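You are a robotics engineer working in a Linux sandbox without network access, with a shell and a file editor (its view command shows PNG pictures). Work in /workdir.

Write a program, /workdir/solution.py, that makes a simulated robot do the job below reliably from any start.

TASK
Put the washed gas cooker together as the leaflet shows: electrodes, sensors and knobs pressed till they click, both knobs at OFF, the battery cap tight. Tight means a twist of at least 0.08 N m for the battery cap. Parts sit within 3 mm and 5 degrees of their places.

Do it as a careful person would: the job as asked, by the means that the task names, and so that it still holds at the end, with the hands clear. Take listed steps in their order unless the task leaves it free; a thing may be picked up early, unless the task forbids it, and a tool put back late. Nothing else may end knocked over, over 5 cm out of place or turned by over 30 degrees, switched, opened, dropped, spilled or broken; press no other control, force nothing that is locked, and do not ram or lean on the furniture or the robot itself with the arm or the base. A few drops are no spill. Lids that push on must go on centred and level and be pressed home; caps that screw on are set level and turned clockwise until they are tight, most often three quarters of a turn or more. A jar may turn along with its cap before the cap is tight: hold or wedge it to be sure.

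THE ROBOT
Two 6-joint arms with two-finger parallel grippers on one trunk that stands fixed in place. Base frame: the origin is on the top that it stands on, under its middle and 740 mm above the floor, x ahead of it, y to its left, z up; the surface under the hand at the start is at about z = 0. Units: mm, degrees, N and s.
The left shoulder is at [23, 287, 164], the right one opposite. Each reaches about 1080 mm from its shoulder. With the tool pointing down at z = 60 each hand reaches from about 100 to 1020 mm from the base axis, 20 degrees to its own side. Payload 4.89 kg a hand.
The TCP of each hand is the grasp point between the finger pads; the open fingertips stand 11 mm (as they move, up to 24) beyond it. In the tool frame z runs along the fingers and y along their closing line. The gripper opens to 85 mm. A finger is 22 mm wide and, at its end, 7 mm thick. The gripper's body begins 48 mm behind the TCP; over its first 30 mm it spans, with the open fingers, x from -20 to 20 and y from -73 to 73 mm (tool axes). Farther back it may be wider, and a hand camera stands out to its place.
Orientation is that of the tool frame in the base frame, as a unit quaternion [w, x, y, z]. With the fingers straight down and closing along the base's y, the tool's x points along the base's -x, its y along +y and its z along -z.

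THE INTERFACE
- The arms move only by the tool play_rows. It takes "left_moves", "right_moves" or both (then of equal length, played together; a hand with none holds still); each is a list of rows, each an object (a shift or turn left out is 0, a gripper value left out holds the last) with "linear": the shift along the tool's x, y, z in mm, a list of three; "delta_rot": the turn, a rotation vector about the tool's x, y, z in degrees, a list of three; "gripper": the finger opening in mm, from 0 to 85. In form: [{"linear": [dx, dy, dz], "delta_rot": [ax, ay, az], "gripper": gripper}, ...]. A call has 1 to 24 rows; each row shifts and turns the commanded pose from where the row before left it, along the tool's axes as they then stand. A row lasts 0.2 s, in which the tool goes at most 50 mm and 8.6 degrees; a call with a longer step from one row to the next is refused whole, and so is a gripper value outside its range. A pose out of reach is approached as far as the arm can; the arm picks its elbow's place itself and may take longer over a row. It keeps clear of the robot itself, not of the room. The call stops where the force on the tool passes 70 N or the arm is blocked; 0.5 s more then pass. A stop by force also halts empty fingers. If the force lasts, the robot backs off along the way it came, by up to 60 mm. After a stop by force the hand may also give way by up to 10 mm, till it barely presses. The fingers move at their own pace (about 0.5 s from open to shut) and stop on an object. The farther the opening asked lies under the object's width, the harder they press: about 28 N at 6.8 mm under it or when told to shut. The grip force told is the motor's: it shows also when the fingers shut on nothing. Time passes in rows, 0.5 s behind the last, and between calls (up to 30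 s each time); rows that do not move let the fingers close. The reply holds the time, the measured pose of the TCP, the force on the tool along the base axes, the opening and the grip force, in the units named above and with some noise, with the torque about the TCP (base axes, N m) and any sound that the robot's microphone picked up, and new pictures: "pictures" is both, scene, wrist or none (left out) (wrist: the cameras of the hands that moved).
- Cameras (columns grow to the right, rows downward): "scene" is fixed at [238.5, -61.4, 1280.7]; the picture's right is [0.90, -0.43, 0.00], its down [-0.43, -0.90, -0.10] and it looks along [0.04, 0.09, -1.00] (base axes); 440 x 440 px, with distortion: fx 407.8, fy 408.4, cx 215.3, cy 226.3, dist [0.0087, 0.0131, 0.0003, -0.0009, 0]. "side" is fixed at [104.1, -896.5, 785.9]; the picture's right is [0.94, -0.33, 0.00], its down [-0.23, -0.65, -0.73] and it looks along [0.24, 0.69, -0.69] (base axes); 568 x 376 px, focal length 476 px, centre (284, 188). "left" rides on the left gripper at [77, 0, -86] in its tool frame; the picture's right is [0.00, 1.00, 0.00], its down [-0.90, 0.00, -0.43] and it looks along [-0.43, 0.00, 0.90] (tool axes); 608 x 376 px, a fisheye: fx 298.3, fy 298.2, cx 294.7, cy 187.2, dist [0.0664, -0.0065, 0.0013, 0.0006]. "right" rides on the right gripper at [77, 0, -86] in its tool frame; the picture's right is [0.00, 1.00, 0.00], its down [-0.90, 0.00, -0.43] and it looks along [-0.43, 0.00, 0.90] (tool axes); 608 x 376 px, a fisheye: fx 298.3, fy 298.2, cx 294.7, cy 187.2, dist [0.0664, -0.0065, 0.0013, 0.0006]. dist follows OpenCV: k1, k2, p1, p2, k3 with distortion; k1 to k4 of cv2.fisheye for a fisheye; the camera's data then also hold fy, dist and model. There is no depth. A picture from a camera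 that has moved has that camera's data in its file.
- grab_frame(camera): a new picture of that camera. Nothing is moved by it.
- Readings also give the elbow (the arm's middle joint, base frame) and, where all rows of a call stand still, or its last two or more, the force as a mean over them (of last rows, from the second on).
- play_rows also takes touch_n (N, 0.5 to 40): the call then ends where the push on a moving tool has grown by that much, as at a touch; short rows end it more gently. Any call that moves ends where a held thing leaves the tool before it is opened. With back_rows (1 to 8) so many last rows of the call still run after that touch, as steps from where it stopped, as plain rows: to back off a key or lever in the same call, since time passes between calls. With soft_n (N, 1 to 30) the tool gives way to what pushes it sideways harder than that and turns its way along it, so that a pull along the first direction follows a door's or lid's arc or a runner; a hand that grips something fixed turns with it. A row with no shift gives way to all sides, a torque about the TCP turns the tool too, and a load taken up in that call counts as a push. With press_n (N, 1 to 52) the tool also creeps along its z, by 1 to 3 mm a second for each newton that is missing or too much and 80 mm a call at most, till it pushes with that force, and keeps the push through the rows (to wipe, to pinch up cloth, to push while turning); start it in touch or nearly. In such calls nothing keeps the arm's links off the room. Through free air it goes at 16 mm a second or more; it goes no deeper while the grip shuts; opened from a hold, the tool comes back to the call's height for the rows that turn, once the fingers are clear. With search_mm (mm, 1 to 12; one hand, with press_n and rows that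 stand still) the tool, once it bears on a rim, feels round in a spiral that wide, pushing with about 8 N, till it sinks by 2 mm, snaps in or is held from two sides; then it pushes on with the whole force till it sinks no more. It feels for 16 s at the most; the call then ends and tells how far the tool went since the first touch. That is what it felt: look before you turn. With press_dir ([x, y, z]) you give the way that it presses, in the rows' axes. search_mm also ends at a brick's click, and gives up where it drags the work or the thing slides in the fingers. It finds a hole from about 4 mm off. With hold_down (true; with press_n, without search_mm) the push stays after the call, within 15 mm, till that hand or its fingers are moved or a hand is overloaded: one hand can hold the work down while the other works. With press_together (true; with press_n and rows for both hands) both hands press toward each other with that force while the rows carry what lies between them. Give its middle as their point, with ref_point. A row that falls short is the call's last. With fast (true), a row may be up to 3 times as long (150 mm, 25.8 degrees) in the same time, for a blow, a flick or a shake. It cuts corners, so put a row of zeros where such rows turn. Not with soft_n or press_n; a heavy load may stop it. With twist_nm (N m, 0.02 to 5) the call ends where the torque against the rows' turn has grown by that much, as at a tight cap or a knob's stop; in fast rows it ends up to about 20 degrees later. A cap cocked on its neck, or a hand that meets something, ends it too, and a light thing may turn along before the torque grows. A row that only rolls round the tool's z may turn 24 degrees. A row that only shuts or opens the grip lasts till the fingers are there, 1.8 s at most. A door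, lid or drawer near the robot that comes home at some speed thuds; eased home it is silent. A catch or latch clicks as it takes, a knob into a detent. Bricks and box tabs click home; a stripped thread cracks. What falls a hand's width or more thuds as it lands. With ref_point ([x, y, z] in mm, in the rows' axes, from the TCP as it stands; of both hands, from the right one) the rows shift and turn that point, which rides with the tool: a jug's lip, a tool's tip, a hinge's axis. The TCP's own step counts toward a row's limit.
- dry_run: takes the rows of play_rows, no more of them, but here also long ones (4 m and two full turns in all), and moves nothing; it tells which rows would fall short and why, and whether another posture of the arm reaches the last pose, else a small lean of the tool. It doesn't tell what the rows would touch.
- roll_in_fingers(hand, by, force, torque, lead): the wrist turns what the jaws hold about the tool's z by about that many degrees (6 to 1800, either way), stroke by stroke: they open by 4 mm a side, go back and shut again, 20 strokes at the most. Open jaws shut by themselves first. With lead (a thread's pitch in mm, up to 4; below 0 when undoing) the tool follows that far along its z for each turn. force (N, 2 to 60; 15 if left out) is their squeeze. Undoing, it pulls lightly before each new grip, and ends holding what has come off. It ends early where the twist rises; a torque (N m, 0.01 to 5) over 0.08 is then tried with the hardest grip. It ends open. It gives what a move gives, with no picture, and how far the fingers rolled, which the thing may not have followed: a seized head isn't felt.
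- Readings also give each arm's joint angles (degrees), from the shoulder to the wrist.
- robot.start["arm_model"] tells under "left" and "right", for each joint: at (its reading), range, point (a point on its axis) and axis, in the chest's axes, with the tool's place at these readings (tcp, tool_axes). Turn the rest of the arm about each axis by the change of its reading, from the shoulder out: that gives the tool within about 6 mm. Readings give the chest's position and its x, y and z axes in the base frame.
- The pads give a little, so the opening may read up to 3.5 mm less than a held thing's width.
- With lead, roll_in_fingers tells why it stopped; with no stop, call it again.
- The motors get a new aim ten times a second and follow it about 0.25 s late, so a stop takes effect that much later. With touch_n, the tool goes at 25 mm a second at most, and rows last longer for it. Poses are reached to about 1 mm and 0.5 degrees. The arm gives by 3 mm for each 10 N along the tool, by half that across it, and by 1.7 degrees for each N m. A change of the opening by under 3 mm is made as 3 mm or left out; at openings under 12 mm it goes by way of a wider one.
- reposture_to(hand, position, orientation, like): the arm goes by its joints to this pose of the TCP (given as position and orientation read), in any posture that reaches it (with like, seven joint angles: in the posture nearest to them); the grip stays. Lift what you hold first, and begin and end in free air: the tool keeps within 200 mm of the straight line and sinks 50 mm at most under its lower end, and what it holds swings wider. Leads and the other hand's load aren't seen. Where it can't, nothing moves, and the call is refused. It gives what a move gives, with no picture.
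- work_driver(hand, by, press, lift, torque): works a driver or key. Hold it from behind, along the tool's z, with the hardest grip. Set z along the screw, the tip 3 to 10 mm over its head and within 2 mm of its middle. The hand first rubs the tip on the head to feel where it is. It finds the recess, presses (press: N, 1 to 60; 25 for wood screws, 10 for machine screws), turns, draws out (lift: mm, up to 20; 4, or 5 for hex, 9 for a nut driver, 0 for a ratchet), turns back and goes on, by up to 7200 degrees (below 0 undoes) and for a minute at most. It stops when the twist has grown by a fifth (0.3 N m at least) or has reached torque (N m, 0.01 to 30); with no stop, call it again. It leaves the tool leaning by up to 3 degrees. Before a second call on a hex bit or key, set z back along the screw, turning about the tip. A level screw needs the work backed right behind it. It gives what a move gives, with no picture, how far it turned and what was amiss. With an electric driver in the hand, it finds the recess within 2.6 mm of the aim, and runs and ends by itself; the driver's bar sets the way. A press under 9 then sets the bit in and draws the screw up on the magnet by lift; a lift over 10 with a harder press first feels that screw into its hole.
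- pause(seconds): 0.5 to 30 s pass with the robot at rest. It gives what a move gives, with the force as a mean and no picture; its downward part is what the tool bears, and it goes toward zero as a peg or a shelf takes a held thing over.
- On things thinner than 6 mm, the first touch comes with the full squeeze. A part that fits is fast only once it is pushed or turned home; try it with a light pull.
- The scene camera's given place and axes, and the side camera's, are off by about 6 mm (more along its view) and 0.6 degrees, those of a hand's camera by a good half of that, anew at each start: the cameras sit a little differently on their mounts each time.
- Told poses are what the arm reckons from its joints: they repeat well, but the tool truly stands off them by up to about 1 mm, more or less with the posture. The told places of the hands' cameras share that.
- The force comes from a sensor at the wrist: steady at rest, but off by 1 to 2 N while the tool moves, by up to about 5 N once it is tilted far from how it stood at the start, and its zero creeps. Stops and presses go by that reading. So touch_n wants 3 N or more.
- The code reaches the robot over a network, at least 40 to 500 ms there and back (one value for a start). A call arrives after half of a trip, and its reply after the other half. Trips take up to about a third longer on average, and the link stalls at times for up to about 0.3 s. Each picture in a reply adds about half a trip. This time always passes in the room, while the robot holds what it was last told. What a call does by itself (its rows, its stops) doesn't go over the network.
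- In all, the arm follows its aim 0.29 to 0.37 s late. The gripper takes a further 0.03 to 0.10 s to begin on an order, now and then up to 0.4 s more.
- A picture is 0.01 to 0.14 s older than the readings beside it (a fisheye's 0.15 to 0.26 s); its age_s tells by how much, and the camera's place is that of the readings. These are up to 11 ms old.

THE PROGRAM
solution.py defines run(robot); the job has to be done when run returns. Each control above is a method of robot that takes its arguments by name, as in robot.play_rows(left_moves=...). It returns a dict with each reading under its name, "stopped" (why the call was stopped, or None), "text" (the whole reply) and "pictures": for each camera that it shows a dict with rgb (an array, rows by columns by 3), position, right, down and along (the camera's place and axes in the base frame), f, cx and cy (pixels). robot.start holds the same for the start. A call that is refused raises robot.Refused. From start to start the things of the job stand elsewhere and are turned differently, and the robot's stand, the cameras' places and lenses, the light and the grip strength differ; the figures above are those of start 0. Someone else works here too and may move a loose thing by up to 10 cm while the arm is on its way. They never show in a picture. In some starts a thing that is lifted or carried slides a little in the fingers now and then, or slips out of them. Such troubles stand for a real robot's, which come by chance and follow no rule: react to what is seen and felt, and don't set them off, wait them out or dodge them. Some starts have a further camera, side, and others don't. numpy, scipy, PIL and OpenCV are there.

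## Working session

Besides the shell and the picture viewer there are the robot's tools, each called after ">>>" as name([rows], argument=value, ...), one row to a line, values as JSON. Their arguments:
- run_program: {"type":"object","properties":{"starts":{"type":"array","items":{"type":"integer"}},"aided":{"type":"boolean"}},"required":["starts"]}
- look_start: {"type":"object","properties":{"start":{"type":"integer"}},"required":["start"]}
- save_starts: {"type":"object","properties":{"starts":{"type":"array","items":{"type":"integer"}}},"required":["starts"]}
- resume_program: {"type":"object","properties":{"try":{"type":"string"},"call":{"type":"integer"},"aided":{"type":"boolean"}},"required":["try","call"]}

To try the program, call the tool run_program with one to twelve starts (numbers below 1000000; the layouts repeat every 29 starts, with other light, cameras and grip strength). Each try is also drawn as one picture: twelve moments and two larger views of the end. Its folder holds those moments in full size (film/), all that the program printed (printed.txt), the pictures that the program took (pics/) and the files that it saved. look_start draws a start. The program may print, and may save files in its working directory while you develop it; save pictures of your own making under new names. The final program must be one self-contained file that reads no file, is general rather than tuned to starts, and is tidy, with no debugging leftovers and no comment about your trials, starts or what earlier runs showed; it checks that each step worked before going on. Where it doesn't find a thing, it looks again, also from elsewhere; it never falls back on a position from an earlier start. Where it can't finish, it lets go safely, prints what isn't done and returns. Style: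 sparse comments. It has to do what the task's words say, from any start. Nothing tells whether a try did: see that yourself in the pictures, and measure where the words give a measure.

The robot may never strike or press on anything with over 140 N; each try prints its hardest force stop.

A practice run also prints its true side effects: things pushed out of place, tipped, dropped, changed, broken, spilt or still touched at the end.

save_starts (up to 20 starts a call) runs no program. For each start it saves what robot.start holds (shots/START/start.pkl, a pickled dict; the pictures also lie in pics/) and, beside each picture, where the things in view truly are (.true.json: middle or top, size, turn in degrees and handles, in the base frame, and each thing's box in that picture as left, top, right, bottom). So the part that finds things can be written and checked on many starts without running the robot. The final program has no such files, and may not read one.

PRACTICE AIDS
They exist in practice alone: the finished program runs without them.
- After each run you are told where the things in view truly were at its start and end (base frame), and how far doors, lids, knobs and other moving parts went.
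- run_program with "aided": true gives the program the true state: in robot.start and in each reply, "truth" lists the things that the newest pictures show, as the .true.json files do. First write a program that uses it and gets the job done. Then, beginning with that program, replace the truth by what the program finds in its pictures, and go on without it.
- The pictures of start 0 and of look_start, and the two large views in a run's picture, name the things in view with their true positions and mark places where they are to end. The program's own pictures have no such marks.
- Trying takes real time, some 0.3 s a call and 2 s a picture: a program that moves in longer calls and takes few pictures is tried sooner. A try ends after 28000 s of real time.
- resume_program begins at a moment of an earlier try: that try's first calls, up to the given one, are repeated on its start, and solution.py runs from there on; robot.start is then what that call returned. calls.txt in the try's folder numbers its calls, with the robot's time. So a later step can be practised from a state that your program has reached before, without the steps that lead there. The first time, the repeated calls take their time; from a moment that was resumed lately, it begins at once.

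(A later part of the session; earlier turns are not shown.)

```bash
cd /workdir && cp -r src old/src_v6 && cat src/a_geom.py src/b_arm.py src/f_hand.py
```

```text
"""Puts the washed gas cooker together, step by step as its leaflet shows. Units: mm, degrees, N."""
import copy
import itertools
from contextlib import suppress
from dataclasses import dataclass, replace

import cv2
import numpy as np
from scipy.optimize import linear_sum_assignment
from scipy.spatial.transform import Rotation

X, Y, Z = np.eye(3)


class Trouble(Exception):
    """A step did not work out."""


# ---------------------------------------------------------------- frames

def frame(position=(0, 0, 0), rotvec=(0, 0, 0)):
    T = np.eye(4)
    T[:3, :3] = cv2.Rodrigues(np.radians(np.asarray(rotvec, float)))[0]
    T[:3, 3] = position
    return T


def shift(x=0, y=0, z=0):
    return frame((x, y, z))


def turn(axis, angle):
    return frame(rotvec=axis * angle)


def upright(x, y, z=0, yaw=0):
    return frame((x, y, z), Z * yaw)


def inverse(T):
    out = np.eye(4)
    out[:3, :3] = T[:3, :3].T
    out[:3, 3] = -T[:3, :3].T @ T[:3, 3]
    return out


def apply(T, points):
    return np.asarray(points, float) @ T[:3, :3].T + T[:3, 3]


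def rotvec_of(T):
    return Rotation.from_matrix(T[:3, :3]).as_rotvec(degrees=True)


def heading_of(vector):
    return np.degrees(np.arctan2(vector[1], vector[0]))


def tilt_of(T):
    return np.degrees(np.arccos(np.clip(T[2, 2], -1, 1)))


def wrap(angle, period=360):
    return (angle + period / 2) % period - period / 2


def norm(v, axis=-1):
    return np.linalg.norm(v, axis=axis)


def gap(A, B):
    """Distance and angle between two poses."""
    D = inverse(A) @ B
    return norm(D[:3, 3]), norm(rotvec_of(D))


def between(A, B, share, turn_share=None):
    D = inverse(A) @ B
    return A @ frame(D[:3, 3] * share, rotvec_of(D) * (share if turn_share is None else turn_share))


def line(A, B, step, angle=6):
    far, turned = gap(A, B)
    n = int(max(1, np.ceil(far / step), np.ceil(turned / angle)))
    return [between(A, B, (i + 1) / n) for i in range(n)]


def compass(angles):
    a = np.radians(np.asarray(angles, float))
    return np.stack([np.cos(a), np.sin(a), 0 * a], -1)


DOWN = turn(Y, 180)


# ---------------------------------------------------------------- the arms and the room round them

MAST = np.array([[0, 0, 15, 57], [35, 0, 65, 42], [-45, 0, 65, 55], [0, 0, 65, 50]]
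                + [[-10, 0, z, 34] for z in range(110, 800, 35)], float)


def fingertip(width):
    """How far the fingertips stand beyond the TCP."""
    return np.sqrt(57.15 ** 2 - (width / 2 - 5) ** 2) - 32.9


def hand_balls(width):
    """The hand as balls (x, y, z, radius) in the tool frame."""
    tip, half = fingertip(width), width / 2
    balls = [(0, 0, -108, 44), (82, 0, -98, 24), (55, 0, -116, 16), (-44, 0, -100, 26)]
    for s in (-1, 1):
        balls += [(0, s * 22, -70, 26), (0, s * 50, -62, 24), (0, s * (half / 2 + 30), tip / 2 - 52, 22),
                  (0, s * (half + 15), tip - 48, 20), (0, s * (half + 8), tip - 27, 9),
                  (0, s * (half + 8), tip - 13, 6)]
        balls += [(x, s * (half + y), tip - z, 0) for x in (-11, -5.5, 0, 5.5, 11)
                  for y, z in ((0, 0), (7, 0), (0, 11), (7, 11), (3.5, 24))]
    return np.array(balls, float)


class Arm:
    """Kinematics of one arm, elbow up. The left arm is the mirror image of the right one."""
    SHOULDER, UPPER, FORE, SIDE, WRIST, TOOL = 138, 425, 392.2, 134, 100, 242

    def __init__(self, model, chest):
        self.base = np.array(model['point'][0]) + chest
        self.mirror = np.array([1, np.sign(model['axis'][0][2]), 1])
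        self.low, self.high = np.delete(np.array(model['range']), 2, 0).T + [[4], [-4]]
        self.low[[2, 4]], self.high[[2, 4]] = (12, 22), (156, 158)
        self.column = np.array([[*self.base[:2], z, r] for z, r in ((10, 77), (60, 66), (115, 63), (175, 63))])
        self.barred = np.full((1, 6), 1e3)  # postures that the robot has declined to take

    def _links(self, Q):
        a = np.radians(np.atleast_2d(Q)).T[:, :, None]
        zero = 0 * a[0]
        ahead = np.hstack([np.cos(a[0]), np.sin(a[0]), zero])
        side = np.hstack([-np.sin(a[0]), np.cos(a[0]), zero])
        upper, fore, wrist, under = (np.sin(t) * ahead + np.cos(t) * Z for t in (
            a[1], a[1] + a[2], a[1] + a[2] - a[3] + np.pi / 2, a[1] + a[2] - a[3] + np.pi))
        z = np.sin(a[4]) * under + np.cos(a[4]) * side
        x = -np.cos(a[5]) * wrist + np.sin(a[5]) * np.cross(z, -wrist)
        side, upper, fore, wrist, x, z = (v * self.mirror for v in (side, upper, fore, wrist, x, z))
        T = np.tile(np.eye(4), (len(x), 1, 1))
        T[:, :3, :3] = np.stack([x, np.cross(z, x), z], -1)
        T[:, :3, 3] = (self.base + self.UPPER * upper + self.FORE * fore + self.SIDE * side
                       + self.WRIST * wrist + self.TOOL * z)
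        return T, side, upper, fore, wrist, z

    def tool(self, q):
        return self._links(q)[0][0]

    def joints(self, T):
        """The joint angles for a tool pose, or None."""
        x, z = T[:3, 0] * self.mirror, T[:3, 2] * self.mirror
        v = (T[:3, 3] - self.base) * self.mirror - self.TOOL * z
        reach = np.hypot(v[0], v[1])
        if reach < self.SIDE + 45:
            return None
        q0 = np.arctan2(v[1], v[0]) - np.arcsin(self.SIDE / reach)
        ahead, side = np.array([np.cos(q0), np.sin(q0), 0]), np.array([-np.sin(q0), np.cos(q0), 0])
        pitch = np.arctan2(-z @ ahead, -z[2])
        wrist = np.cos(pitch) * ahead - np.sin(pitch) * Z
        u, w = v @ ahead - self.WRIST * np.cos(pitch), v[2] + self.WRIST * np.sin(pitch)
        cos_elbow = (u * u + w * w - self.UPPER ** 2 - self.FORE ** 2) / (2 * self.UPPER * self.FORE)
        if abs(cos_elbow) >= 1:
            return None
        q2 = np.arccos(cos_elbow)
        q1 = np.arctan2(u, w) - np.arctan2(self.FORE * np.sin(q2), self.UPPER + self.FORE * cos_elbow)
        q = np.degrees([q0, q1, q2, q1 + q2 - pitch, np.arccos(np.clip(z @ side, -1, 1)),
                        np.arctan2(x @ np.cross(z, -wrist), -x @ wrist)])
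        q[0] = wrap(q[0])
        return q if np.all((q > self.low) & (q < self.high)) else None

    def balls(self, Q, tool_balls):
        """Balls of the upper arm, of the forearm and wrist, and of the hand, for each row of Q."""
        T, side, upper, fore, wrist, z = self._links(Q)
        elbow = self.base + self.UPPER * upper
        bend = elbow + self.FORE * fore
        cross = bend + self.SIDE * side + self.WRIST * wrist
        near = [(self.base + 70 * side, 62), (self.base + self.SHOULDER * side, 68)]
        near += [(self.base + self.SHOULDER * side + t * upper, 56) for t in np.arange(60, 400, 60)]
        near += [(elbow + t * side, r) for t, r in ((self.SHOULDER, 68), (70, 62), (7, 64))]
        far = [(elbow + 7 * side + t * fore, 44) for t in np.arange(70, 380, 50)]
        far += [(bend + t * side, 50) for t in (0, 60, self.SIDE)]
        far += [(cross + t * wrist, 46) for t in (-118, -50)] + [(cross + t * z, 46) for t in (-18, 30, 85)]
        groups = [np.stack([np.column_stack([p, np.full(len(p), r)]) for p, r in g], 1) for g in (near, far)]
        hand = np.repeat(tool_balls[None], len(T), 0)
        hand[..., :3] = np.einsum('nij,kj->nki', T[:, :3, :3], tool_balls[:, :3]) + T[:, None, :3, 3]
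        return groups + [hand]


def ball_gap(a, b):
    """Smallest gap between two sets of balls, for each leading index."""
    p, q = a[..., :3], np.swapaxes(b[..., :3], -1, -2)
    squares = (p * p).sum(-1, keepdims=True) + (q * q).sum(-2, keepdims=True) - 2 * p @ q
    return (np.sqrt(np.abs(squares)) - a[..., :, None, 3] - b[..., None, :, 3]).min((-1, -2))


def solid_gap(beside, above):
    return np.hypot(np.maximum(beside, 0), np.maximum(above, 0)) + np.minimum(np.maximum(beside, above), 0)


@dataclass
class Room:
    """Obstacles: posts (x, y, bore, radius, top), convex blocks (planes, top), balls and a floor."""
    posts: np.ndarray
    blocks: list
    balls: np.ndarray
    floor: float

    def clearance(self, balls, landing=False):
        """At a landing the pads' corners (balls of no size) may come close to what is under them."""
        p, r = balls[..., :3], balls[..., 3]
        stretch = np.where(landing & (r == 0), 30, 1)
        d = (p[..., 2] - self.floor) * stretch
        for planes, top in self.blocks:
            d = np.minimum(d, solid_gap((p @ planes[:, :3].T - planes[:, 3]).max(-1), (p[..., 2] - top) * stretch))
        low, high = (f(p + sign * r[..., None], tuple(range(r.ndim))) for f, sign in ((np.min, -1), (np.max, 1)))
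        beside = np.maximum(low[:2] - self.posts[:, :2], self.posts[:, :2] - high[:2]).max(1) - self.posts[:, 3]
        for x, y, bore, radius, top in self.posts[(beside < 40) & (low[2] < self.posts[:, 4] + 30)]:
            near = (p[..., 2] - r < top + 30) & (np.abs(p[..., 1] - y) - r < radius + 40)
            if near.any():
                radial = np.hypot(*(p[near][:, :2] - [x, y]).T)
                radial = np.maximum(radial - radius, (bore or -99) - radial)
                d[near] = np.minimum(d[near], solid_gap(radial, (p[near][:, 2] - top) * stretch[near]))
        large = r.reshape(-1, r.shape[-1])[0] > 0
        others = ball_gap(balls[..., large | (np.arange(len(large)) % 4 == 0), :], self.balls)
        return np.minimum((d - r).min(-1), others - 4)


def block(T, top, *planes):
    """A convex obstacle from its top and planes (normal, point) given in the frame T."""
    normals = [T[:3, :3] @ n / norm(n) for n, _ in planes]
    return np.array([[*n, n @ apply(T, p)] for n, (_, p) in zip(normals, planes)]), top


def arm_clearance(arm, Q, tool_balls, room, landing=False):
    """How far the arm stays from the room and from itself, for each row of Q."""
    near, far, hand = arm.balls(Q, tool_balls)
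    own = np.concatenate([near[:, :8], np.repeat([arm.column - [0, 0, 0, 13]], len(near), 0)], 1)
    links = np.concatenate([near, far], 1)
    links[:, 2:, 3] += 8
    links[:, 17:22, 3] += 32  # the end of the forearm dips when a leaning hand presses
    links[:, :4, 2] += 90  # nothing on the table reaches up to a shoulder
    return np.min([room.clearance(links), room.clearance(hand, landing), ball_gap(hand, own) - 22,
                   ball_gap(far[:, 5:], own) - 20, ball_gap(hand[:, 1:4], far[:, :9]) - 12,
                   3 * np.abs(Q[:, None] - arm.barred).max(-1).min(-1) - 15], 0)


def joint_path(stations, step=3.0):
    out = [stations[0]]
    for a, b in zip(stations, stations[1:]):
        n = int(np.ceil(np.abs((b - a) * [1.5, 1.2, 1, 0.7, 0.7, 0.45]).max() / step + 1e-6))
        out += [a + (b - a) * (i + 1) / n for i in range(n)]
    return np.array(out)


def plan_path(arm, start, goal, clearance, rng):
    """Joint-space stations from start to goal that keep clear, or None."""
    ends = clearance(np.array([start, goal]))

    def free(stations, margin):
        Q = joint_path(stations)
        allowed = np.minimum(margin, np.minimum(*(end - 1 + 1.5 * np.abs(Q - q).max(1)
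                                                  for end, q in zip(ends, (start, goal)))))
        return np.all(clearance(Q) >= allowed)

    def lifted(q, height):
        T = arm.tool(q)
        top = arm.joints(shift(z=max(0, height - T[2, 3])) @ T)
        return q if top is None else top

    for margin, height in itertools.product((20, 9), (0, 120, 160, 200, 250, 320, 400)):
        stations = [start, lifted(start, height), lifted(goal, height), goal]
        if free(stations, margin):
            return stations
    trees = [[[start]], [[goal]]]
    for i in range(500):
        mine, other = trees[i % 2], trees[1 - i % 2]
        aim = start + (goal - start) * rng.uniform() + rng.normal(0, [30, 25, 20, 30, 15, 40])
        aim = np.clip(aim, arm.low, arm.high)
        trail = min(mine, key=lambda t: norm(t[-1] - aim))
        aim = trail[-1] + (aim - trail[-1]) * min(1, 35 / norm(aim - trail[-1]))
        if arm.joints(arm.tool(aim)) is None or not free([trail[-1], aim], 10):
            continue
        mine.append(trail + [aim])
        back = min(other, key=lambda t: norm(t[-1] - aim))
        if free([aim, back[-1]], 10):
            stations = (mine[-1] + back[::-1])[::1 - 2 * (i % 2)]
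            for k in range(len(stations) - 2, 0, -1):
                if free([stations[k - 1], stations[k + 1]], 10):
                    del stations[k]
            return stations
    return None


# ---------------------------------------------------------------- driving a hand

PARKED = np.array([-22., -22, 55, 33, 90, 0])


class Hand:
    """One arm with its gripper and camera. Rows are relative to the commanded pose, aim; wake is where the hand
    was just before its last stop."""

    def __init__(self, robot, side, readings):
        self.robot, self.side, self.readings = robot, side, readings
        self.arm = Arm(robot.start['arm_model'][side], np.array(robot.start['chest position']))
        self.aim = self.wake = self.first_pose = self.pose
        self.lever = -apply(inverse(View(robot.start['pictures'][side]).told), self.pose[:3, 3])
        self.mount, self.calibrated = np.zeros(6), False
        self.held = self.in_hand = self.other = None
        self.clicked = self.declined = False

    def read(self, name):
        return self.readings[f'{self.side}_{name}']

    @property
    def pose(self):
        T = frame(self.read('position'))
        T[:3, :3] = Rotation.from_quat(np.roll(self.read('orientation'), -1)).as_matrix()
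        return T

    @property
    def joints(self):
        return np.delete(self.read('joint angles'), 2)

    @property
    def parked(self):
        return np.abs(self.joints - PARKED).max() < 3

    @property
    def width(self):
        return self.read('width')

    @property
    def force(self):
        return np.array(self.read('contact_force'))

    @property
    def load(self):
        points = apply(self.in_hand, self.held.kind.hull()) if self.held else np.zeros((0, 3))
        return np.column_stack([points, np.zeros(len(points))])

    @property
    def lost(self):
        """Whether the fingers have shut further than the held thing would let them."""
        return self.width < 0.5 * min(self.held.kind.thickness, 16)

    def carry(self, thing, in_hand=None):
        self.held, self.in_hand = thing, in_hand

    def balls(self, q=None):
        groups = self.arm.balls(self.joints if q is None else q, hand_balls(self.width))
        balls = np.vstack([g[0] for g in groups] + [self.arm.column])
        return balls[balls[:, 3] > 8]

    def note(self, reply):
        self.clicked |= any(sound in reply.get('heard', '') for sound in ('snap', 'click'))
        self.readings.update({k: v for k, v in reply.items() if k.startswith(('left_', 'right_'))})
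        return reply

    def play(self, poses=(), rest=0, grip=None, **options):
        """Plays rows through the poses, then rests for some rows. It ends early at a stop."""
        poses, self.declined = list(poses), False
        poses += [poses[-1] if poses else self.aim] * rest
        for i in range(0, len(poses), 24):
            stations = [self.aim] + poses[i:i + 24]
            steps = [inverse(A) @ B for A, B in zip(stations, stations[1:])]
            rows = [{'linear': D[:3, 3].round(4).tolist(), 'delta_rot': rotvec_of(D).round(4).tolist()} for D in steps]
            if grip is not None:
                rows[0]['gripper'] = float(np.clip(grip, 0, 85))
            given = {k: v for k, v in options.items() if k != 'pictures' or i + 24 >= len(poses)}
            reply = self.note(self.robot.play_rows(**{f'{self.side}_moves': rows}, **given))
            far, turned = gap(stations[-1], self.pose)
            if reply['stopped'] or far > 6 or turned > 4:
                self.aim = self.pose
                nearest = np.argmin([sum(gap(T, self.aim)) for T in stations])
                self.wake, ahead = stations[max(nearest - 2, 0)], self.arm.joints(stations[nearest:nearest + 2][-1])
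                self.declined = any('out of reach' in key for key in reply)
                if self.declined and ahead is not None:
                    self.arm.barred = np.vstack([self.arm.barred, ahead])
                break
            self.aim = self.wake = stations[-1]
        return reply

    def settle(self):
        """In free air the commanded pose is where the hand is, but for a little scatter."""
        far, turned = gap(self.aim, self.pose)
        self.aim = between(self.aim, self.pose, 0.3 if far < 1.3 else 0.9, 0.2 if turned < 0.8 else 0.9)

    def grip(self, width):
        return self.play(rest=1, grip=width)

    def press(self, force, **options):
        """Presses straight down."""
        reply = self.play(rest=8, press_n=force, press_dir=(-self.aim[2, :3]).tolist(), **options)
        self.aim = self.pose
        return reply

    def roll(self, **options):
        reply = self.note(self.robot.roll_in_fingers(hand=self.side, force=15, **options))
        self.aim = self.pose
        return reply

    def straight(self, goal, step=20, **options):
        reply = self.play(line(self.aim, goal, step), **options)
        if not reply['stopped'] and gap(goal, self.pose)[0] < 6:
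            self.settle()
        return reply

    def exactly(self, goal, within=0.6, step=20):
        """Goes straight to a pose in free air, and once more if the hand came to rest beside it."""
        self.straight(goal, step, rest=1)
        for _ in range(3):
            far, turned = norm((self.pose - goal)[:2, 3]), gap(goal, self.pose)[1]
            if far < within and turned < 0.8:
                break
            self.play([shift(z=2.5) @ goal, goal], rest=1)
            self.settle()

    def follow(self, stations, goal, **options):
        """Goes along a joint-space path that ends at the pose goal, easing in and out."""
        dense = [self.arm.tool(q) for q in joint_path(stations, 0.4)[1:-1]] + [goal]
        gaps = np.array([gap(A, B) for A, B in zip([self.aim] + dense, dense)])
        used = np.cumsum(np.max(gaps / [44, 7.6], 1))
        marks = np.r_[0.4, np.linspace(1.1, used[-1] - 1.1, int(max(used[-1] - 2.2, 0) + 2)), used[-1] - 0.4]
        marks = np.sort(marks[(marks > 0) & (marks < used[-1])])
        poses = [self.aim]
        for T in [dense[i] for i in np.searchsorted(used, marks)] + [goal]:
            poses += line(poses[-1], T, 49, 8.4)
        reply = self.play(poses[1:], **options)
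        far, turned = gap(goal, self.pose)
        if far < 6 and turned < 4:
            self.settle()
        return reply

    def view(self, reply=None):
        if not reply or self.side not in reply['pictures']:
            reply = self.play(rest=2, pictures='wrist')
        view = View(reply['pictures'][self.side], self.pose)
        view.told[:3, 3] = view.tool[:3, 3] + view.told[:3, :3] @ self.lever  # so that camera and fingers agree
        view.remount(self.mount)
        view.hide_fingers(self.width)
        near, far, _ = self.arm.balls(self.joints, hand_balls(self.width))
        view.hide_balls(np.vstack([near[0], far[0, :6], self.arm.column, self.other.balls(), MAST]))
        return view
```

```bash
cd /workdir && cat src/j_job.py
```

```text
# ---------------------------------------------------------------- the job

class Job:
    def __init__(self, robot):
        self.bench = Bench(robot)
        self.scout, self.planner = Tracker(self.bench), Planner(self.bench)
        self.plan, self.balked = None, False

    def assemble(self):
        self.scout.get_bearings()
        for seat in self.bench.seats:
            self.fill(seat)

    def fill(self, seat):
        self.planner.margin = Planner.MARGIN
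        for attempt in range(24):
            self.bench.robot.mark(self, seat, attempt)  #D
            try:
                self.recover()
                if self.confirm(seat):
                    return
                self.plan = self.choose(seat)
                if self.look_closely():
                    self.take()
                    self.put(seat) if self.plan.direct else self.set_down()
            except (Trouble, self.bench.robot.Refused) as trouble:
                print(f'{seat.kind.name}: {trouble}')
            if self.scout.fruitless >= 3:
                break
        raise Trouble(f'the {seat.kind.name} could not be fitted')

    def confirm(self, seat):
        """Whether a part sits in the seat as it should; one that has not clicked yet is pushed home first."""
        goal = self.bench.cooker @ seat.pose
        for thing in self.bench.loose:
            if thing.kind is seat.kind and thing.sits_at(goal):
                if thing.kind.clicks and not thing.fast and not thing.pushed:
                    self.push_home(thing)
                if thing.fast or not (thing.kind.clicks or thing.kind is BATTERY_CAP):
                    thing.pose, thing.seated, seat.thing = goal, True, thing
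                    return True
        return False

    def leave(self):
        """Puts down what the hands hold and takes them out of the way."""
        with suppress(Trouble, self.bench.robot.Refused):
            self.recover()
        for hand in self.bench.hands if self.bench.cooker is not None else ():
            with suppress(Trouble, self.bench.robot.Refused):
                self.bench.park(hand)

    def choose(self, seat):
        """Plans for the handiest part of the seat's kind; one that has strayed onto the cooker comes first."""
        bench, planner = self.bench, self.planner
        goal = bench.cooker @ seat.pose
        things = [thing for thing in bench.loose if thing.kind is seat.kind]
        if not things:
            self.scout.search_everywhere(seat.kind)
            raise Trouble('it had to be sought')
        things = [thing for thing in things if bench.over_cooker(thing.middle)] or things
        right_way_up = [thing for thing in things if not thing.overturned]
        plans = list(filter(None, (planner.direct(thing, goal) for thing in right_way_up if not thing.perched)))
        if all(plan.cost > 36 for plan in plans):
            plans += filter(None, (planner.by_way_of_table(thing, goal) for thing in right_way_up))
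        for way in planner.turning_over, planner.clearing:
            plans = plans or list(filter(None, map(way, things)))
        if not plans:
            planner.margin = max(planner.margin - 0.7, -1.5)  # the fingers feel their way down, so they may graze
            self.scout.seek_again(things[0], mistaken=things[0].score < 0.55)
            raise Trouble('there is no room to grip it')
        plan = min(plans, key=lambda plan: plan.cost + 12 * (not plan.direct)).adopt()
        print('  plan', 'direct' if plan.direct else 'shift', plan.hand.side, np.round(plan.thing.middle), 'tilt', round(tilt_of(plan.thing.pose)), round(plan.hold.cost, 1), round(plan.hold.width), plan.hold.back, np.round(rotvec_of(plan.start @ plan.hold.pose)), round(plan.cost, 1), np.round(plan.end[:3, 3]), round(tilt_of(plan.end)))  #D
        return plan

    def recover(self):
        """Empties the hands after a step that failed."""
        for hand in self.bench.hands:
            thing = hand.held
            if thing and hand.lost:
                thing.pose = hand.wake @ hand.in_hand
                hand.carry(None)
                print('  LOST at', np.round(thing.middle))  #D
                hand.straight(shift(z=np.clip(150 - hand.aim[2, 3], 1, 40)) @ hand.aim)
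                self.scout.hunt(thing)
            elif thing:
                self.plan.end = self.planner.somewhere(self.plan)
                self.set_down()

    # ------------------------------------------------------------ taking a part

    def look_closely(self):
        """Measures where the part is and leaves the open hand before it; tells whether the plan still holds."""
        thing, hand, hold = self.plan.thing, self.plan.hand, self.plan.hold
        kind, back = thing.kind, hold.pose @ shift(z=-hold.back)
        self.bench.park(hand.other)
        view = thing.lying and self.scout.look_down_on(hand, thing.middle, thing.pose @ back)
        view = view or self.bench.travel(hand, thing.pose @ back, hold.opening, look=True)
        view = view if self.bench.over_cooker(thing.middle, 20) else self.scout.of_table(view)
        if thing.lying:
            T, met = self.scout.spot(thing, view)
        else:
            T, met, _ = refine([view], thing.edges, thing.pose, (3, 3, 0, 0, 0, 10 * (kind is PAN_SUPPORT)),
                               (8, 5, 3, 2, 1.5, 1.5))
        if kind is KNOB and self.plan.direct:
            T, seen = line_up_knob(view, T)
            print('  line', round(seen, 2))  #D
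            met *= seen > 0.4
        print('  look', np.round(T[:3, 3], 1), np.round(gap(T, thing.pose), 1), met and round(met, 2), np.round(judge.last[0], 2) if thing.lying else '', thing.doubted)  #D
        if (met or 0) > (0.3 if thing.lying else 0.4):
            thing.pose = T
        elif not thing.doubted:
            self.scout.seek_again(thing)
            for other in self.bench.loose:
                other.doubted |= other.kind is kind and norm(other.middle - thing.middle) < 4
            return False
        if gap(thing.pose, self.plan.start)[1] > 15 or np.isinf(self.planner.ease(hand, thing, hold, [thing.pose])[0]):
            return False
        if thing.lying:
            self.bench.travel(hand, thing.pose @ back, hold.opening)
        return True

    def take(self):
        thing, hand, hold = self.plan.thing, self.plan.hand, self.plan.hold
        G = thing.pose @ hold.pose
        self.reach_down(G)
        hand.grip(0)
        print('  shut', np.round((inverse(G) @ hand.pose)[:3, 3], 1), hand.force, hand.width)  #D
        hand.carry(thing, shift(*-(inverse(G) @ hand.pose)[:3, 3] * [1, 0, 1]) @ inverse(hold.carrying.pose))
        if hand.lost:
            self.let_go()
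            self.scout.seek_again(thing, mistaken=True)
            raise Trouble('it is not in the hand')
        height, weight = hand.pose[2, 3], hand.force[2]
        hanging, resting = (apply(T, thing.kind.corners())[:, 2].min() for T in (hand.pose @ hand.in_hand, thing.pose))
        hand.straight(shift(z=50 + max(resting - hanging - 15, 0)) @ hand.aim, 5, touch_n=10)
        print('  lifted', hand.force, hand.width, round(hand.pose[2, 3] - height))  #D
        if hand.lost:
            raise Trouble('it slipped out of the fingers')
        thing.fast = hand.pose[2, 3] < height + 10 and hand.force[2] < weight - 5
        if thing.fast or hand.declined:
            hand.play(line(hand.aim, G, 3), touch_n=4)
            self.let_go()
            raise Trouble('it holds fast where it is' if thing.fast else 'the arm cannot lift it from there')

    def reach_down(self, G):
        thing, hand, hold = self.plan.thing, self.plan.hand, self.plan.hold
        if thing.lying:
            hand.straight(shift(z=14) @ G, 12)
            hand.play(line(hand.aim, shift(z=-1 if thing.perched else -4) @ G, 1.2), touch_n=3)
        else:
            hand.straight(G @ shift(z=-min(thing.kind.shape.height + 8, 30, hold.back)))
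            hand.play(line(hand.aim, G, 5), touch_n=5)
        print('  at', np.round((inverse(G) @ hand.pose)[:3, 3], 1), hand.force)  #D
        if gap(G, hand.pose)[0] > 4.5:
            hand.straight(G @ shift(z=-hold.back))
            self.scout.seek_again(thing, mistaken=True)
            raise Trouble('the fingers met something')
        growth = fingertip(hold.width) - fingertip(hold.opening)
        if thing.lying and growth > 0.8:
            hand.play([hand.aim @ shift(z=-growth)])

    def let_go(self, **options):
        hand, hold = self.plan.hand, self.plan.hold
        hand.carry(None)
        hand.grip(hold.carrying.opening)
        return hand.straight(hand.aim @ shift(z=-hold.back), **options)

    def check_hold(self, view):
        """Measures how the part sits in the fingers: it may have slid down in them."""
        hand, kind = self.plan.hand, self.plan.thing.kind
        if hand.lost:
            raise Trouble('it slipped out of the fingers')
        T = hand.pose @ hand.in_hand
        if isinstance(kind, SpillRing):
            return self.check_hang(view)
        firm, met, _ = refine([view], kind.edges, T, (1.5, 0.5, 0.5, 0, 0, 0) if kind in PINS else (
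            0.8, 0.8, 0.5, 0, 0, 2 * (kind is PAN_SUPPORT)))
        slid, met_slid = max((refine([view], kind.edges, shift(z=-drop) @ T, (0.5, 0.5, 1.5, 0, 0, 0))[:2]
                              for drop in (3, 6)), key=lambda found: found[1])
        print('  in hand', np.round((inverse(T) @ firm)[:3, 3], 1), round(met, 2), 'slid', np.round((inverse(T) @ slid)[:3, 3], 1), round(met_slid, 2), hand.width)  #D
        if met_slid > met + 0.15 and slid[2, 3] < T[2, 3] - 1.5:
            firm, met = slid, met_slid
        T = firm if met > 0.4 else T
        if kind is KNOB:
            turned, seen = line_up_knob(view, T)
            print('  line in hand', round(gap(T, turned)[1], 1), round(seen, 2))  #D
            T = turned if seen > 0.6 and gap(T, turned)[1] < 25 else T
        hand.in_hand = inverse(hand.pose) @ T

    def check_hang(self, view):
        """A spill ring may droop; it swings level again when it is set down."""
        hand, kind = self.plan.hand, self.plan.thing.kind
        pivot = shift(z=fingertip(5) - 5)

        def pose_of(x):
            return hand.pose @ pivot @ frame(x[:3], x[3:]) @ inverse(pivot) @ hand.in_hand

        x, met, _ = max((fit([view], kind.edges, pose_of, (0, 0, slid, droop, 0, 0), (1, 0.4, 2, 6, 4, 3))
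                         for slid in (0, 4) for droop in (-5, 0, 5)), key=lambda found: found[1])
        print('  hang', np.round(x, 1), round(met, 2), hand.width)  #D
        if met > 0.45:
            hand.in_hand = shift(*x[:3]) @ hand.in_hand

    def set_down(self):
        hand, thing = self.plan.hand, self.plan.thing
        P = self.plan.end @ inverse(hand.in_hand)
        self.bench.travel(hand, shift(z=45) @ P)
        if not hand.lost:
            hand.straight(shift(z=thing.kind.shape.radius * thing.lying + 10) @ P, 12)
            hand.play(line(hand.aim, shift(z=-3) @ P, 1.5), touch_n=3)
        print('  set down', np.round((hand.pose - P)[:3, 3], 1), hand.force, hand.width)  #D
        if hand.lost:
            raise Trouble('it slipped out of the fingers')
        was_askew = thing.perched and not thing.lying
        thing.pose, thing.doubted = self.plan.end, False
        self.let_go()
        if was_askew or thing.perched:
            self.scout.hunt(thing)

    # ------------------------------------------------------------ fitting a part

    def local_cooker(self, view):
        """The cooker's pose as this hand sees it from here; it may have shifted under a push."""
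        bench = self.bench
        view = view.without(*[apply(t.pose, piece) for t in bench.things if t.seated for piece in t.kind.pieces()])
        C, met, seen = refine([view], cooker_edges, bench.cooker, (1, 1, 0.5, 0.05, 0.05, 0.2), (3, 2, 1.5, 1.5))
        print('  cooker', np.round((C - bench.cooker)[:3, 3], 1), np.round(rotvec_of(inverse(bench.cooker) @ C), 2), round(met, 2), round(seen, 2))  #D
        if met < 0.5:
            wide, better, _ = refine([view], cooker_edges, bench.cooker, (5, 5, 0, 0, 0, 2), (12, 8, 5, 3, 2, 1.5, 1.5))
            C = wide if better > met + 0.15 else C
        if gap(C, bench.cooker)[0] > 2.5:
            bench.move_cooker(upright(*C[:2, 3], bench.cooker[2, 3], heading_of(C[:3, 0])))
            print('  COOKER MOVED')  #D
        return C

    def put(self, seat):
        bench, hand, kind, thing = self.bench, self.plan.hand, seat.kind, self.plan.thing
        place = inverse(bench.cooker) @ self.plan.end
        for _ in range(3):
            view = bench.travel(hand, shift(z=kind.entry + 22) @ bench.cooker @ place @ inverse(hand.in_hand), look=True)
            self.check_hold(view)
            C = self.local_cooker(view.without(*[apply(hand.pose @ hand.in_hand, piece) for piece in kind.pieces()]))
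            if self.lower(C @ place):
                break
            hand.straight(shift(z=kind.entry + 15) @ hand.aim, 6)
        else:
            raise Trouble('it does not go home')
        thing.fast, thing.pushed = hand.clicked or kind is BATTERY_CAP, False
        if kind is KNOB:
            self.turn_to_off(C @ place)
        view = hand.view(self.let_go(rest=2, pictures='wrist'))
        C = self.local_cooker(view)
        T, met, _ = refine([view], kind.edges, C @ place, (1, 1, 1, 0, 0, 3 * (kind is PAN_SUPPORT)))
        _, met_askew, _ = refine([view], kind.edges, C @ place, (2, 2, 2, 6, 6, 0))
        D = inverse(C @ place) @ (line_up_knob(view, T)[0] if kind is KNOB else T)  #D
        print('  seated', np.round(D[:3, 3], 1), np.round(rotvec_of(D), 1), round(met, 2), round(met_askew, 2))  #D
        thing.pose = bench.cooker @ place
        looks_right = met > max(0.6 if kind is PAN_SUPPORT else 0.45, met_askew - 0.18)
        if not thing.fast and (self.balked or not looks_right or not Thing(kind, T).sits_at(C @ place)):
            self.scout.hunt(thing, keep=True)

    def lower(self, goal):
        """Lowers the held part into its seat and presses it; tells whether it is in."""
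        hand, kind = self.plan.hand, self.plan.thing.kind

        def short():
            if hand.lost:
                raise Trouble('it slipped out of the fingers')
            return (hand.pose @ hand.in_hand)[2, 3] - goal[2, 3]

        def say(what): print('  ' + what, np.round((hand.pose @ hand.in_hand - goal)[:3, 3], 1), hand.force, hand.width, hand.clicked)  #D
        P = goal @ inverse(hand.in_hand)
        hand.exactly(shift(z=kind.entry + 4) @ P, step=10)
        hand.clicked = self.balked = False
        hand.play(line(hand.aim, shift(z=-4) @ P, 2 if kind.entry < 20 else 4), touch_n=4)
        say('down')  #D
        if short() > 3 and kind in PINS:
            hand.press(kind.push, search_mm=4)
        else:
            hand.press(kind.push)
        say('pressed')  #D
        allowed = 8.5 if kind is BATTERY_CAP else 3
        if kind.clicks and hand.clicked:
            return True
        if kind in PINS:
            return short() < 5.5 and self.seen_at(goal)
        self.balked = short() > allowed
        if self.balked:
            self.check_hold(hand.view())
        if short() > allowed:
            hand.press(max(kind.push, 9), search_mm=3)
            say('searched')  #D
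        return short() < allowed and (kind is not BATTERY_CAP or self.screw())

    def turn_to_off(self, goal):
        """Turns a knob that has gone on a little askew until its line points at OFF."""
        hand = self.plan.hand
        for _ in range(2):
            T, seen = line_up_knob(hand.view(), goal)
            error = heading_of((inverse(goal) @ T)[:3, 0])
            print('  off by', round(error, 1), round(seen, 2))  #D
            if seen < 0.7 or not 2.8 < abs(error) < 30:
                return
            hand.play(line(hand.aim, goal @ turn(Z, -error) @ inverse(goal) @ hand.aim, 2, 2), twist_nm=0.4)

    def seen_at(self, goal):
        """A pin may slide up in the fingers beside its hole, so the hand's height alone does not tell."""
        hand, kind = self.plan.hand, self.plan.thing.kind
        T, met, _ = refine([hand.view()], kind.edges, shift(z=1) @ goal, (1, 1, 1, 2, 2, 0))
        print('  seen at', np.round((T - goal)[:3, 3], 1), round(met, 2))  #D
        return met > 0.35 and Thing(kind, T).sits_at(goal)

    def push_home(self, thing):
        """Presses on a part's top with the end of one of the shut fingers until it clicks."""
        thing.pushed = True
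        top = shift(z=thing.kind.shape.height)
        holds = [Hold(top @ facing(0, lean) @ shift(y=3.5 * (thing.kind in PINS), z=-fingertip(0)), 0, 0, abs(lean))
                 for lean in (0, 8, -8)]
        for plan in self.planner.picks(thing, None, holds, 1):
            hand = plan.hand
            self.bench.park(hand.other)
            view = self.bench.travel(hand, shift(z=30) @ plan.start @ plan.hold.pose, 0, look=True)
            place = inverse(self.bench.cooker) @ plan.start @ plan.hold.pose
            P = self.local_cooker(view) @ place
            hand.exactly(shift(z=8) @ P, step=10)
            hand.clicked = False
            hand.play(line(hand.aim, shift(z=-4) @ P, 1.5), touch_n=4)
            print('  on top', np.round((hand.pose - P)[:3, 3], 1), hand.force)  #D
            for force in (32, 45):
                if not hand.clicked:
                    hand.press(force)
                    print('  pushed', np.round((hand.pose - P)[:3, 3], 1), hand.force, hand.clicked)  #D
            thing.fast = hand.clicked
            hand.straight(shift(z=35) @ hand.pose, 12)

    def screw(self):
        """Turns the cap until it is tight; one that jams early sits askew, and is undone again."""
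        hand, turned = self.plan.hand, 0
        for _ in range(6):
            reply = hand.roll(by=720, torque=0.18, lead=1.5)
            print('  rolled', np.round(hand.pose[2, 3], 1), reply.get('fingers rolled'), reply['stopped'])  #D
            turned += abs(reply['fingers rolled'])
            if reply['stopped'] and abs(reply['fingers rolled']) < 15:
                if turned > 270:
                    return True
                break
        hand.roll(by=-min(turned + 360, 1800), torque=0.6, lead=-1.5)
        hand.grip(0)
        return False


def run(robot):
    robot = Spy(robot)  #D
    job = Job(robot)
    robot.attach(job)  #D
    try:
        job.assemble()
    except (Trouble, robot.Refused) as trouble:
        left = [seat.kind.name for seat in job.bench.seats if not seat.thing]
        print(f'Stopped, as {trouble}. Not fitted: {", ".join(left)}.')
    job.leave()
    robot.finish(job)  #D
```

```bash
cd /workdir && cat src/g_bench.py src/h_scout.py
```

```text
# ---------------------------------------------------------------- the table and getting about on it

class Bench:
    """What is known of the table, and the arms that move over it."""

    def __init__(self, robot):
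        readings = dict(robot.start)
        self.robot = robot
        self.hands = left, right = [Hand(robot, side, readings) for side in ('left', 'right')]
        left.other, right.other = right, left
        self.cooker = None
        self.things = []
        self.seats = seats()
        self.span = [-565, 628]
        self.rng = np.random.default_rng(0)

    @property
    def loose(self):
        return [t for t in self.things if not t.seated and all(t is not hand.held for hand in self.hands)]

    @property
    def ready_hands(self):
        return [hand for hand in self.hands if hand.calibrated]

    def missing(self):
        kinds = [RACK] + [seat.kind for seat in self.seats]
        for thing in self.things:
            kinds.remove(thing.kind)
        return kinds

    def add(self, thing):
        """The hands keep to the stretch of the table that the parts take up; beyond it are wall and clutter."""
        self.things.append(thing)
        y, reach = thing.middle[1] - self.cooker[1, 3], thing.kind.shape.radius + 12
        self.span = [min(self.span[0], y - reach), max(self.span[1], y + reach)]

    def move_cooker(self, C):
        self.cooker = C
        for seat in self.seats:
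            if seat.thing:
                seat.thing.pose = C @ seat.pose

    def on_plate(self, points):
        """The x and y of points in the cooker's frame."""
        C = self.cooker.astype(np.float32)
        return (points[..., :2] - C[:2, 3]) @ C[:2, :2]

    def over_cooker(self, points, margin=0):
        return np.all(np.abs(self.on_plate(points)) < PLATE[0, :2] + margin, -1)

    def posts(self, without=None):
        return np.array([post for shape, p in FITTINGS for post in shape.posts(apply(self.cooker, p))]
                        + [post for t in self.things if t is not without for post in t.kind.posts(t.pose)])

    def body(self):
        return block(self.cooker, self.cooker[2, 3], (X, PLATE[0]), (Y, PLATE[0]), (-X, PLATE[2]), (-Y, PLATE[2]))

    def room(self, hand, without=None, other_parked=False, floor=0):
        x, y = self.cooker[:2, 3]
        blocks = [self.body(),
                  block(shift(x + 158, y), 290, ((-0.88, 0, 0.47), 0 * X), (Y, 235 * Y), (-Y, -235 * Y)),
                  block(shift(x + 385), 2000, (-X, 0 * X)),
                  block(shift(y=max(y + self.span[1], 525)), 2000, (-Y, 0 * Y)),
                  block(shift(y=y + self.span[0]), 140, (Y, 0 * Y), (-X, 200 * X))]
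        other = hand.other.balls(PARKED if other_parked else None)
        return Room(self.posts(without), blocks, np.vstack([other + [0, 0, 0, 22], MAST]), floor)

    def reachable(self, hand, poses):
        """The poses that an open hand can take with room to spare, and their joint angles."""
        pairs = [(T, q) for T, q in zip(poses, map(hand.arm.joints, poses)) if q is not None]
        if not pairs:
            return []
        room = self.room(hand, other_parked=True)
        clear = arm_clearance(hand.arm, np.array([q for _, q in pairs]), hand_balls(85), room)
        return list(itertools.compress(pairs, clear > 20))

    def travel(self, hand, goal, grip=None, look=False):
        """Goes to a pose by a way that keeps well above the table."""
        q, room = hand.arm.joints(goal), self.room(hand, hand.held, floor=40)
        balls = np.vstack([hand_balls(max(hand.width, grip or 0)), hand.load])
        stations = None if q is None else plan_path(
            hand.arm, hand.joints, q, lambda Q: arm_clearance(hand.arm, Q, balls, room), self.rng)
        if stations is None:
            if q is not None and hand.pose[2, 3] < 200:
                hand.straight(hand.aim @ shift(z=-15), 5, touch_n=6)
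            raise Trouble(f'the {hand.side} arm finds no way')
        reply = hand.follow(stations, goal, grip=grip, **(dict(rest=2, pictures='wrist') if look else {}))
        if not reply['stopped'] and 6 < gap(goal, hand.pose)[0] < 15:
            reply = hand.straight(goal, rest=2)
        if gap(goal, hand.pose)[0] > 8:
            raise Trouble(f'the {hand.side} arm was stopped on its way')
        return hand.view(reply) if look else None

    def park(self, hand):
        if not hand.parked:
            self.travel(hand, hand.arm.tool(PARKED))


# ---------------------------------------------------------------- looking round

class Scout:
    """Finds the cooker and the parts with the hands' cameras."""
    FOUND, SURE = 0.3, 0.45

    def __init__(self, bench):
        self.bench = bench
        self.mistaken = []

    def get_bearings(self):
        bench, start = self.bench, self.bench.robot.start
        views = [hand.view(start) for hand in bench.hands]
        for name in {'scene', 'side'} & set(start['pictures']):
            views.append(View(start['pictures'][name]))
            views[-1].hide_balls(np.vstack([hand.balls() for hand in bench.hands] + [MAST]))
        bench.cooker, _ = find_cooker(views, (300, -600), (620, 700), 4)
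        cells, views = self.table_cells(), []
        wanted = np.ones(len(cells))
        for hand, least in zip(self.nearest_first(bench.hands, bench.cooker[:3, 3]), (18, 5)):
            bench.park(hand.other)
            self.calibrate(hand) or self.calibrate(hand, 30)
            if hand.calibrated:
                views += self.look_over(hand, cells, wanted, 225, least)
        if not bench.ready_hands:
            raise Trouble('the cooker is not to be seen')
        self.identify(views, cells)
        for thing in bench.loose:
            if thing.score < self.SURE and thing in bench.things:
                bench.things.remove(thing)
                self.search(thing.middle, 50, views)
        if bench.missing():
            self.search()

    @staticmethod
    def nearest_first(hands, point):
        return sorted(hands, key=lambda hand: norm(hand.arm.base - point))

    def calibrate(self, hand, twist=0):
        """Looks at the cooker from three sides to learn both its place and how the camera sits on the hand."""
        bench, views = self.bench, []
        middle = bench.cooker[:3, 3]
        toward = compass(heading_of(hand.arm.base - middle))
        for yaw in np.array([90, 0, -90]) + twist:
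            poses = bench.reachable(hand, [shift(*(middle + toward * d)[:2], 225) @ facing(yaw + t)
                                           for d in range(20, 270, 60) for t in (0, 20, -20)])
            if poses:
                with suppress(Trouble):
                    views.append(bench.travel(hand, poses[0][0], 85, look=True))
        if len(views) < 3:
            return False

        def prepare(x):
            for view in views:
                view.remount(x[4:])

        C, _ = find_cooker(views, middle[:2] - 110, middle[:2] + 110, 2)
        x, met, seen = fit(views, cooker_edges, lambda x: C @ upright(*x[:4]), np.zeros(10),
                           (5, 5, 0.4, 2, 3, 3, 4, 0.4, 0.4, 0.4), (10, 8, 6, 4, 3, 2, 2, 1.5), prepare)
        print('calibrated', hand.side, np.round((C @ upright(*x[:4]))[:3, 3], 1), np.round(x[4:], 2), round(met, 2), round(seen, 2))  #D
        if met > 0.45:
            bench.move_cooker(C @ upright(*x[:4]))
            hand.mount, hand.calibrated = x[4:], True
        return met > 0.45

    def table_cells(self):
        bench = self.bench
        cells = Chart((10, -600), (780, 601), 25).points(5).reshape(-1, 3) + bench.cooker[1, 3] * Y
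        local = bench.on_plate(cells)
        free = (np.abs(local[:, 1]) > 220) | (local[:, 0] < -140)
        for x, y, radius in [(*hand.arm.base[:2], 85) for hand in bench.hands] + [(0, 0, 75)]:
            free &= norm(cells[:, :2] - [x, y]) > radius
        return cells[free]

    def look_over(self, hand, cells, wanted, height, least):
        """Takes pictures as long as one shows enough of the cells that are still wanted."""
        bench, views = self.bench, []
        low, high = cells.min(0) - bench.rng.uniform(0, 80, 3), cells.max(0) + 80
        options = bench.reachable(hand, [
            shift(x, y, height) @ facing(yaw) for x in np.arange(low[0], high[0], 80)
            for y in np.arange(low[1], high[1], 80) for yaw in range(0, 360, 45)])
        if not options or wanted.sum() < least:
            return views
        blank = View(bench.robot.start['pictures'][hand.side], hand.first_pose)
        blank.hide_fingers(85)
        covers = np.array([sharpness(blank.eye, spots).clip(0, 1) * blank.shows(spots) for spots in (
            apply(blank.tool @ inverse(T), cells) for T, _ in options)])
        while True:
            gains = covers @ wanted / (1 + np.abs(np.array([q for _, q in options]) - hand.joints).max(1) / 300)
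            i = gains.argmax()
            if gains[i] < least:
                return views
            covers[i] = 0
            with suppress(Trouble):
                bench.park(hand.other)
                view = bench.travel(hand, options[i][0], 85, look=True)
                views.append(view)
                wanted *= 1 - 0.9 * sharpness(view.eye, cells).clip(0, 1) * self.of_table(view).shows(cells)

    def of_table(self, view):
        return view.without(apply(self.bench.cooker, BODY))

    def wood_in(self, view):
        return tone_of(self.of_table(view), self.table_cells())

    def search(self, near=None, radius=150, earlier=()):
        """Looks afresh round a point, or over the whole table."""
        cells, views = self.table_cells(), list(earlier)
        if near is not None:
            cells = cells[norm(cells[:, :2] - near[:2]) < radius]
        wanted = np.ones(len(cells))
        if len(cells):
            for hand in sorted(self.bench.ready_hands, key=lambda hand: hand.parked):
                views += self.look_over(hand, cells, wanted, *((200, 5) if near is None else (170, 2)))
            self.identify(views, cells)

    def look_down_on(self, hand, point, T):
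        """A picture from right above a point, taken with the hand as near to the pose T as may be."""
        options = self.bench.reachable(hand, [
            shift(*point + compass(yaw) * 60 + height * Z) @ facing(yaw, lean) for height in (65, 100, 140)
            for yaw in range(0, 360, 20) for lean in (0, -20)])
        if not options:
            return None
        costs = [np.abs(q - hand.arm.joints(T)).max() + 2 * P[2, 3] - 500 * (P[2, 2] < -0.99) for P, q in options]
        return self.bench.travel(hand, options[np.argmin(costs)][0], look=True)

    def spot(self, thing, view):
        """Where a picture shows a lying part that may have rolled or turned a little; and how well."""
        kind, middle, view.wood = thing.kind, thing.middle, self.wood_in(view)
        restings = [shift(z=middle[2] - kind.shape.radius) @ T for T in kind.restings()[:24]]
        poses = Search([view], middle[:2] - 60, middle[:2] + 60).candidates(
            kind, restings, lambda xy: norm(xy - middle[:2]) < 12, 1)
        return max((judge(Thing(kind, T), [view]) for T in [thing.pose] + poses), key=lambda found: found[1] or 0)

    def vacant(self, xy):
        bench = self.bench
        local = bench.on_plate(xy)
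        free = (np.abs(local[..., 1]) > PLATE[0, 1] + 2) | (local[..., 0] < -PLATE[0, 0] - 2)
        free &= np.abs(xy[..., 1] - bench.cooker[1, 3]) < 595
        for x, y, bore, radius, _ in [post for t in bench.loose for post in t.kind.posts(t.pose)]:
            window = np.ix_(np.abs(xy[:, 0, 0] - x) < radius, np.abs(xy[0, :, 1] - y) < radius)
            away = norm(xy[window] - [x, y])
            free[window] &= (away > radius) | (away < bore)
        return free

    def racked(self, kind):
        """The poses in which a part may stand in the rack."""
        holes = [(0, 0, 4)] if kind is BATTERY else [(0, y, 9) for y in RACK_HOLES if kind in PINS]
        return [host.pose @ shift(*hole) for host in self.bench.loose if host.kind is RACK for hole in holes]

    def perches(self, kind, views):
        """Where a slim part may be if it is not on the table: in the rack, or lying on another part."""
        poses = self.racked(kind)
        for host in self.bench.loose:
            if kind in PINS and host.kind not in (*PINS, BATTERY, KNOB) and host.kind.shape.bore < 30:
                corners = apply(host.pose, host.kind.hull())
                search = Search(views, corners.min(0)[:2] - 30, corners.max(0)[:2] + 30)
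                restings = [shift(z=corners[:, 2].max()) @ T for T in kind.restings()]
                poses += search.candidates(kind, restings, lambda xy: host.kind.bears(host.pose, xy), 2)
        return poses

    def identify(self, views, cells):
        """Forgets the things that have left their places, and seeks all that are missing."""
        bench, views = self.bench, [self.of_table(view) for view in views]
        low, high = cells.min(0)[:2] - 40, cells.max(0)[:2] + 40
        for thing in bench.loose:
            if norm((cells - thing.middle)[:, :2]).min() < 30 and (judge(thing, views)[1] or 1) < 0.15:
                print('  gone', thing.kind.name, np.round(thing.middle), judge(thing, views)[1])  #D
                bench.things.remove(thing)
        self.seek([kind for kind in bench.missing() if not isinstance(kind, Rod)], views, Search(views, low, high))
        self.seek([kind for kind in bench.missing() if kind is BATTERY], views, Search(views, low, high))
        known = [apply(thing.pose, piece) for thing in bench.loose for piece in thing.kind.pieces()]
        self.seek([kind for kind in bench.missing() if kind in PINS], views,
                  Search([view.without(*known) for view in views], low, high))
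        print('  missing', [k.name for k in bench.missing()], len(views))  #D

    def seek(self, wanted, views, search):
        """Shares the spots where something seems to be among the wanted kinds, so that they fit best in all."""
        sites = []
        for kind in dict.fromkeys(wanted):
            for T in search.candidates(kind, kind.restings(), self.vacant, 10 if kind in PINS else 6):
                self.note_site(sites, Thing(kind, T), search.views, 0.7 if kind is BATTERY and tilt_of(T) > 45 else 1)
            for T in self.perches(kind, views) if isinstance(kind, Rod) else []:
                self.note_site(sites, Thing(kind, T), views, 0.9 if tilt_of(T) > 45 else 1.05)
        scores = np.array([[site[kind].score if kind in site else 0 for site in sites] for kind in wanted], ndmin=2)
        for i, j in zip(*linear_sum_assignment(scores, maximize=True)):
            if scores[i, j] > 0:
                self.bench.add(sites[j][wanted[i]])
                t = self.bench.things[-1]; print('  found', t.kind.name, np.round(t.middle), round(heading_of(t.pose[:3, 2 * t.lying])), round(t.score, 2))  #D

    def credit(self, thing):
        """A guess counts for less where the hand has gone for such a part in vain."""
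        return 0.8 ** sum(other.kind is thing.kind and thing.beside(other) for other in self.mistaken)

    def note_site(self, sites, thing, views, trust):
        """A site holds, for each kind of part, the best guess at one spot."""
        thing.pose, score = judge(thing, views)
        thing.score = trust * (score or 0) * self.credit(thing)
        if thing.score > self.FOUND and not any(thing.beside(t) for t in self.bench.loose if isinstance(t.kind, Rod)):
            site = next((site for site in sites if any(map(thing.beside, site.values()))), None)
            if site is None:
                sites.append({thing.kind: thing})
            elif thing.kind not in site or thing.score > site[thing.kind].score:
                site[thing.kind] = thing
```

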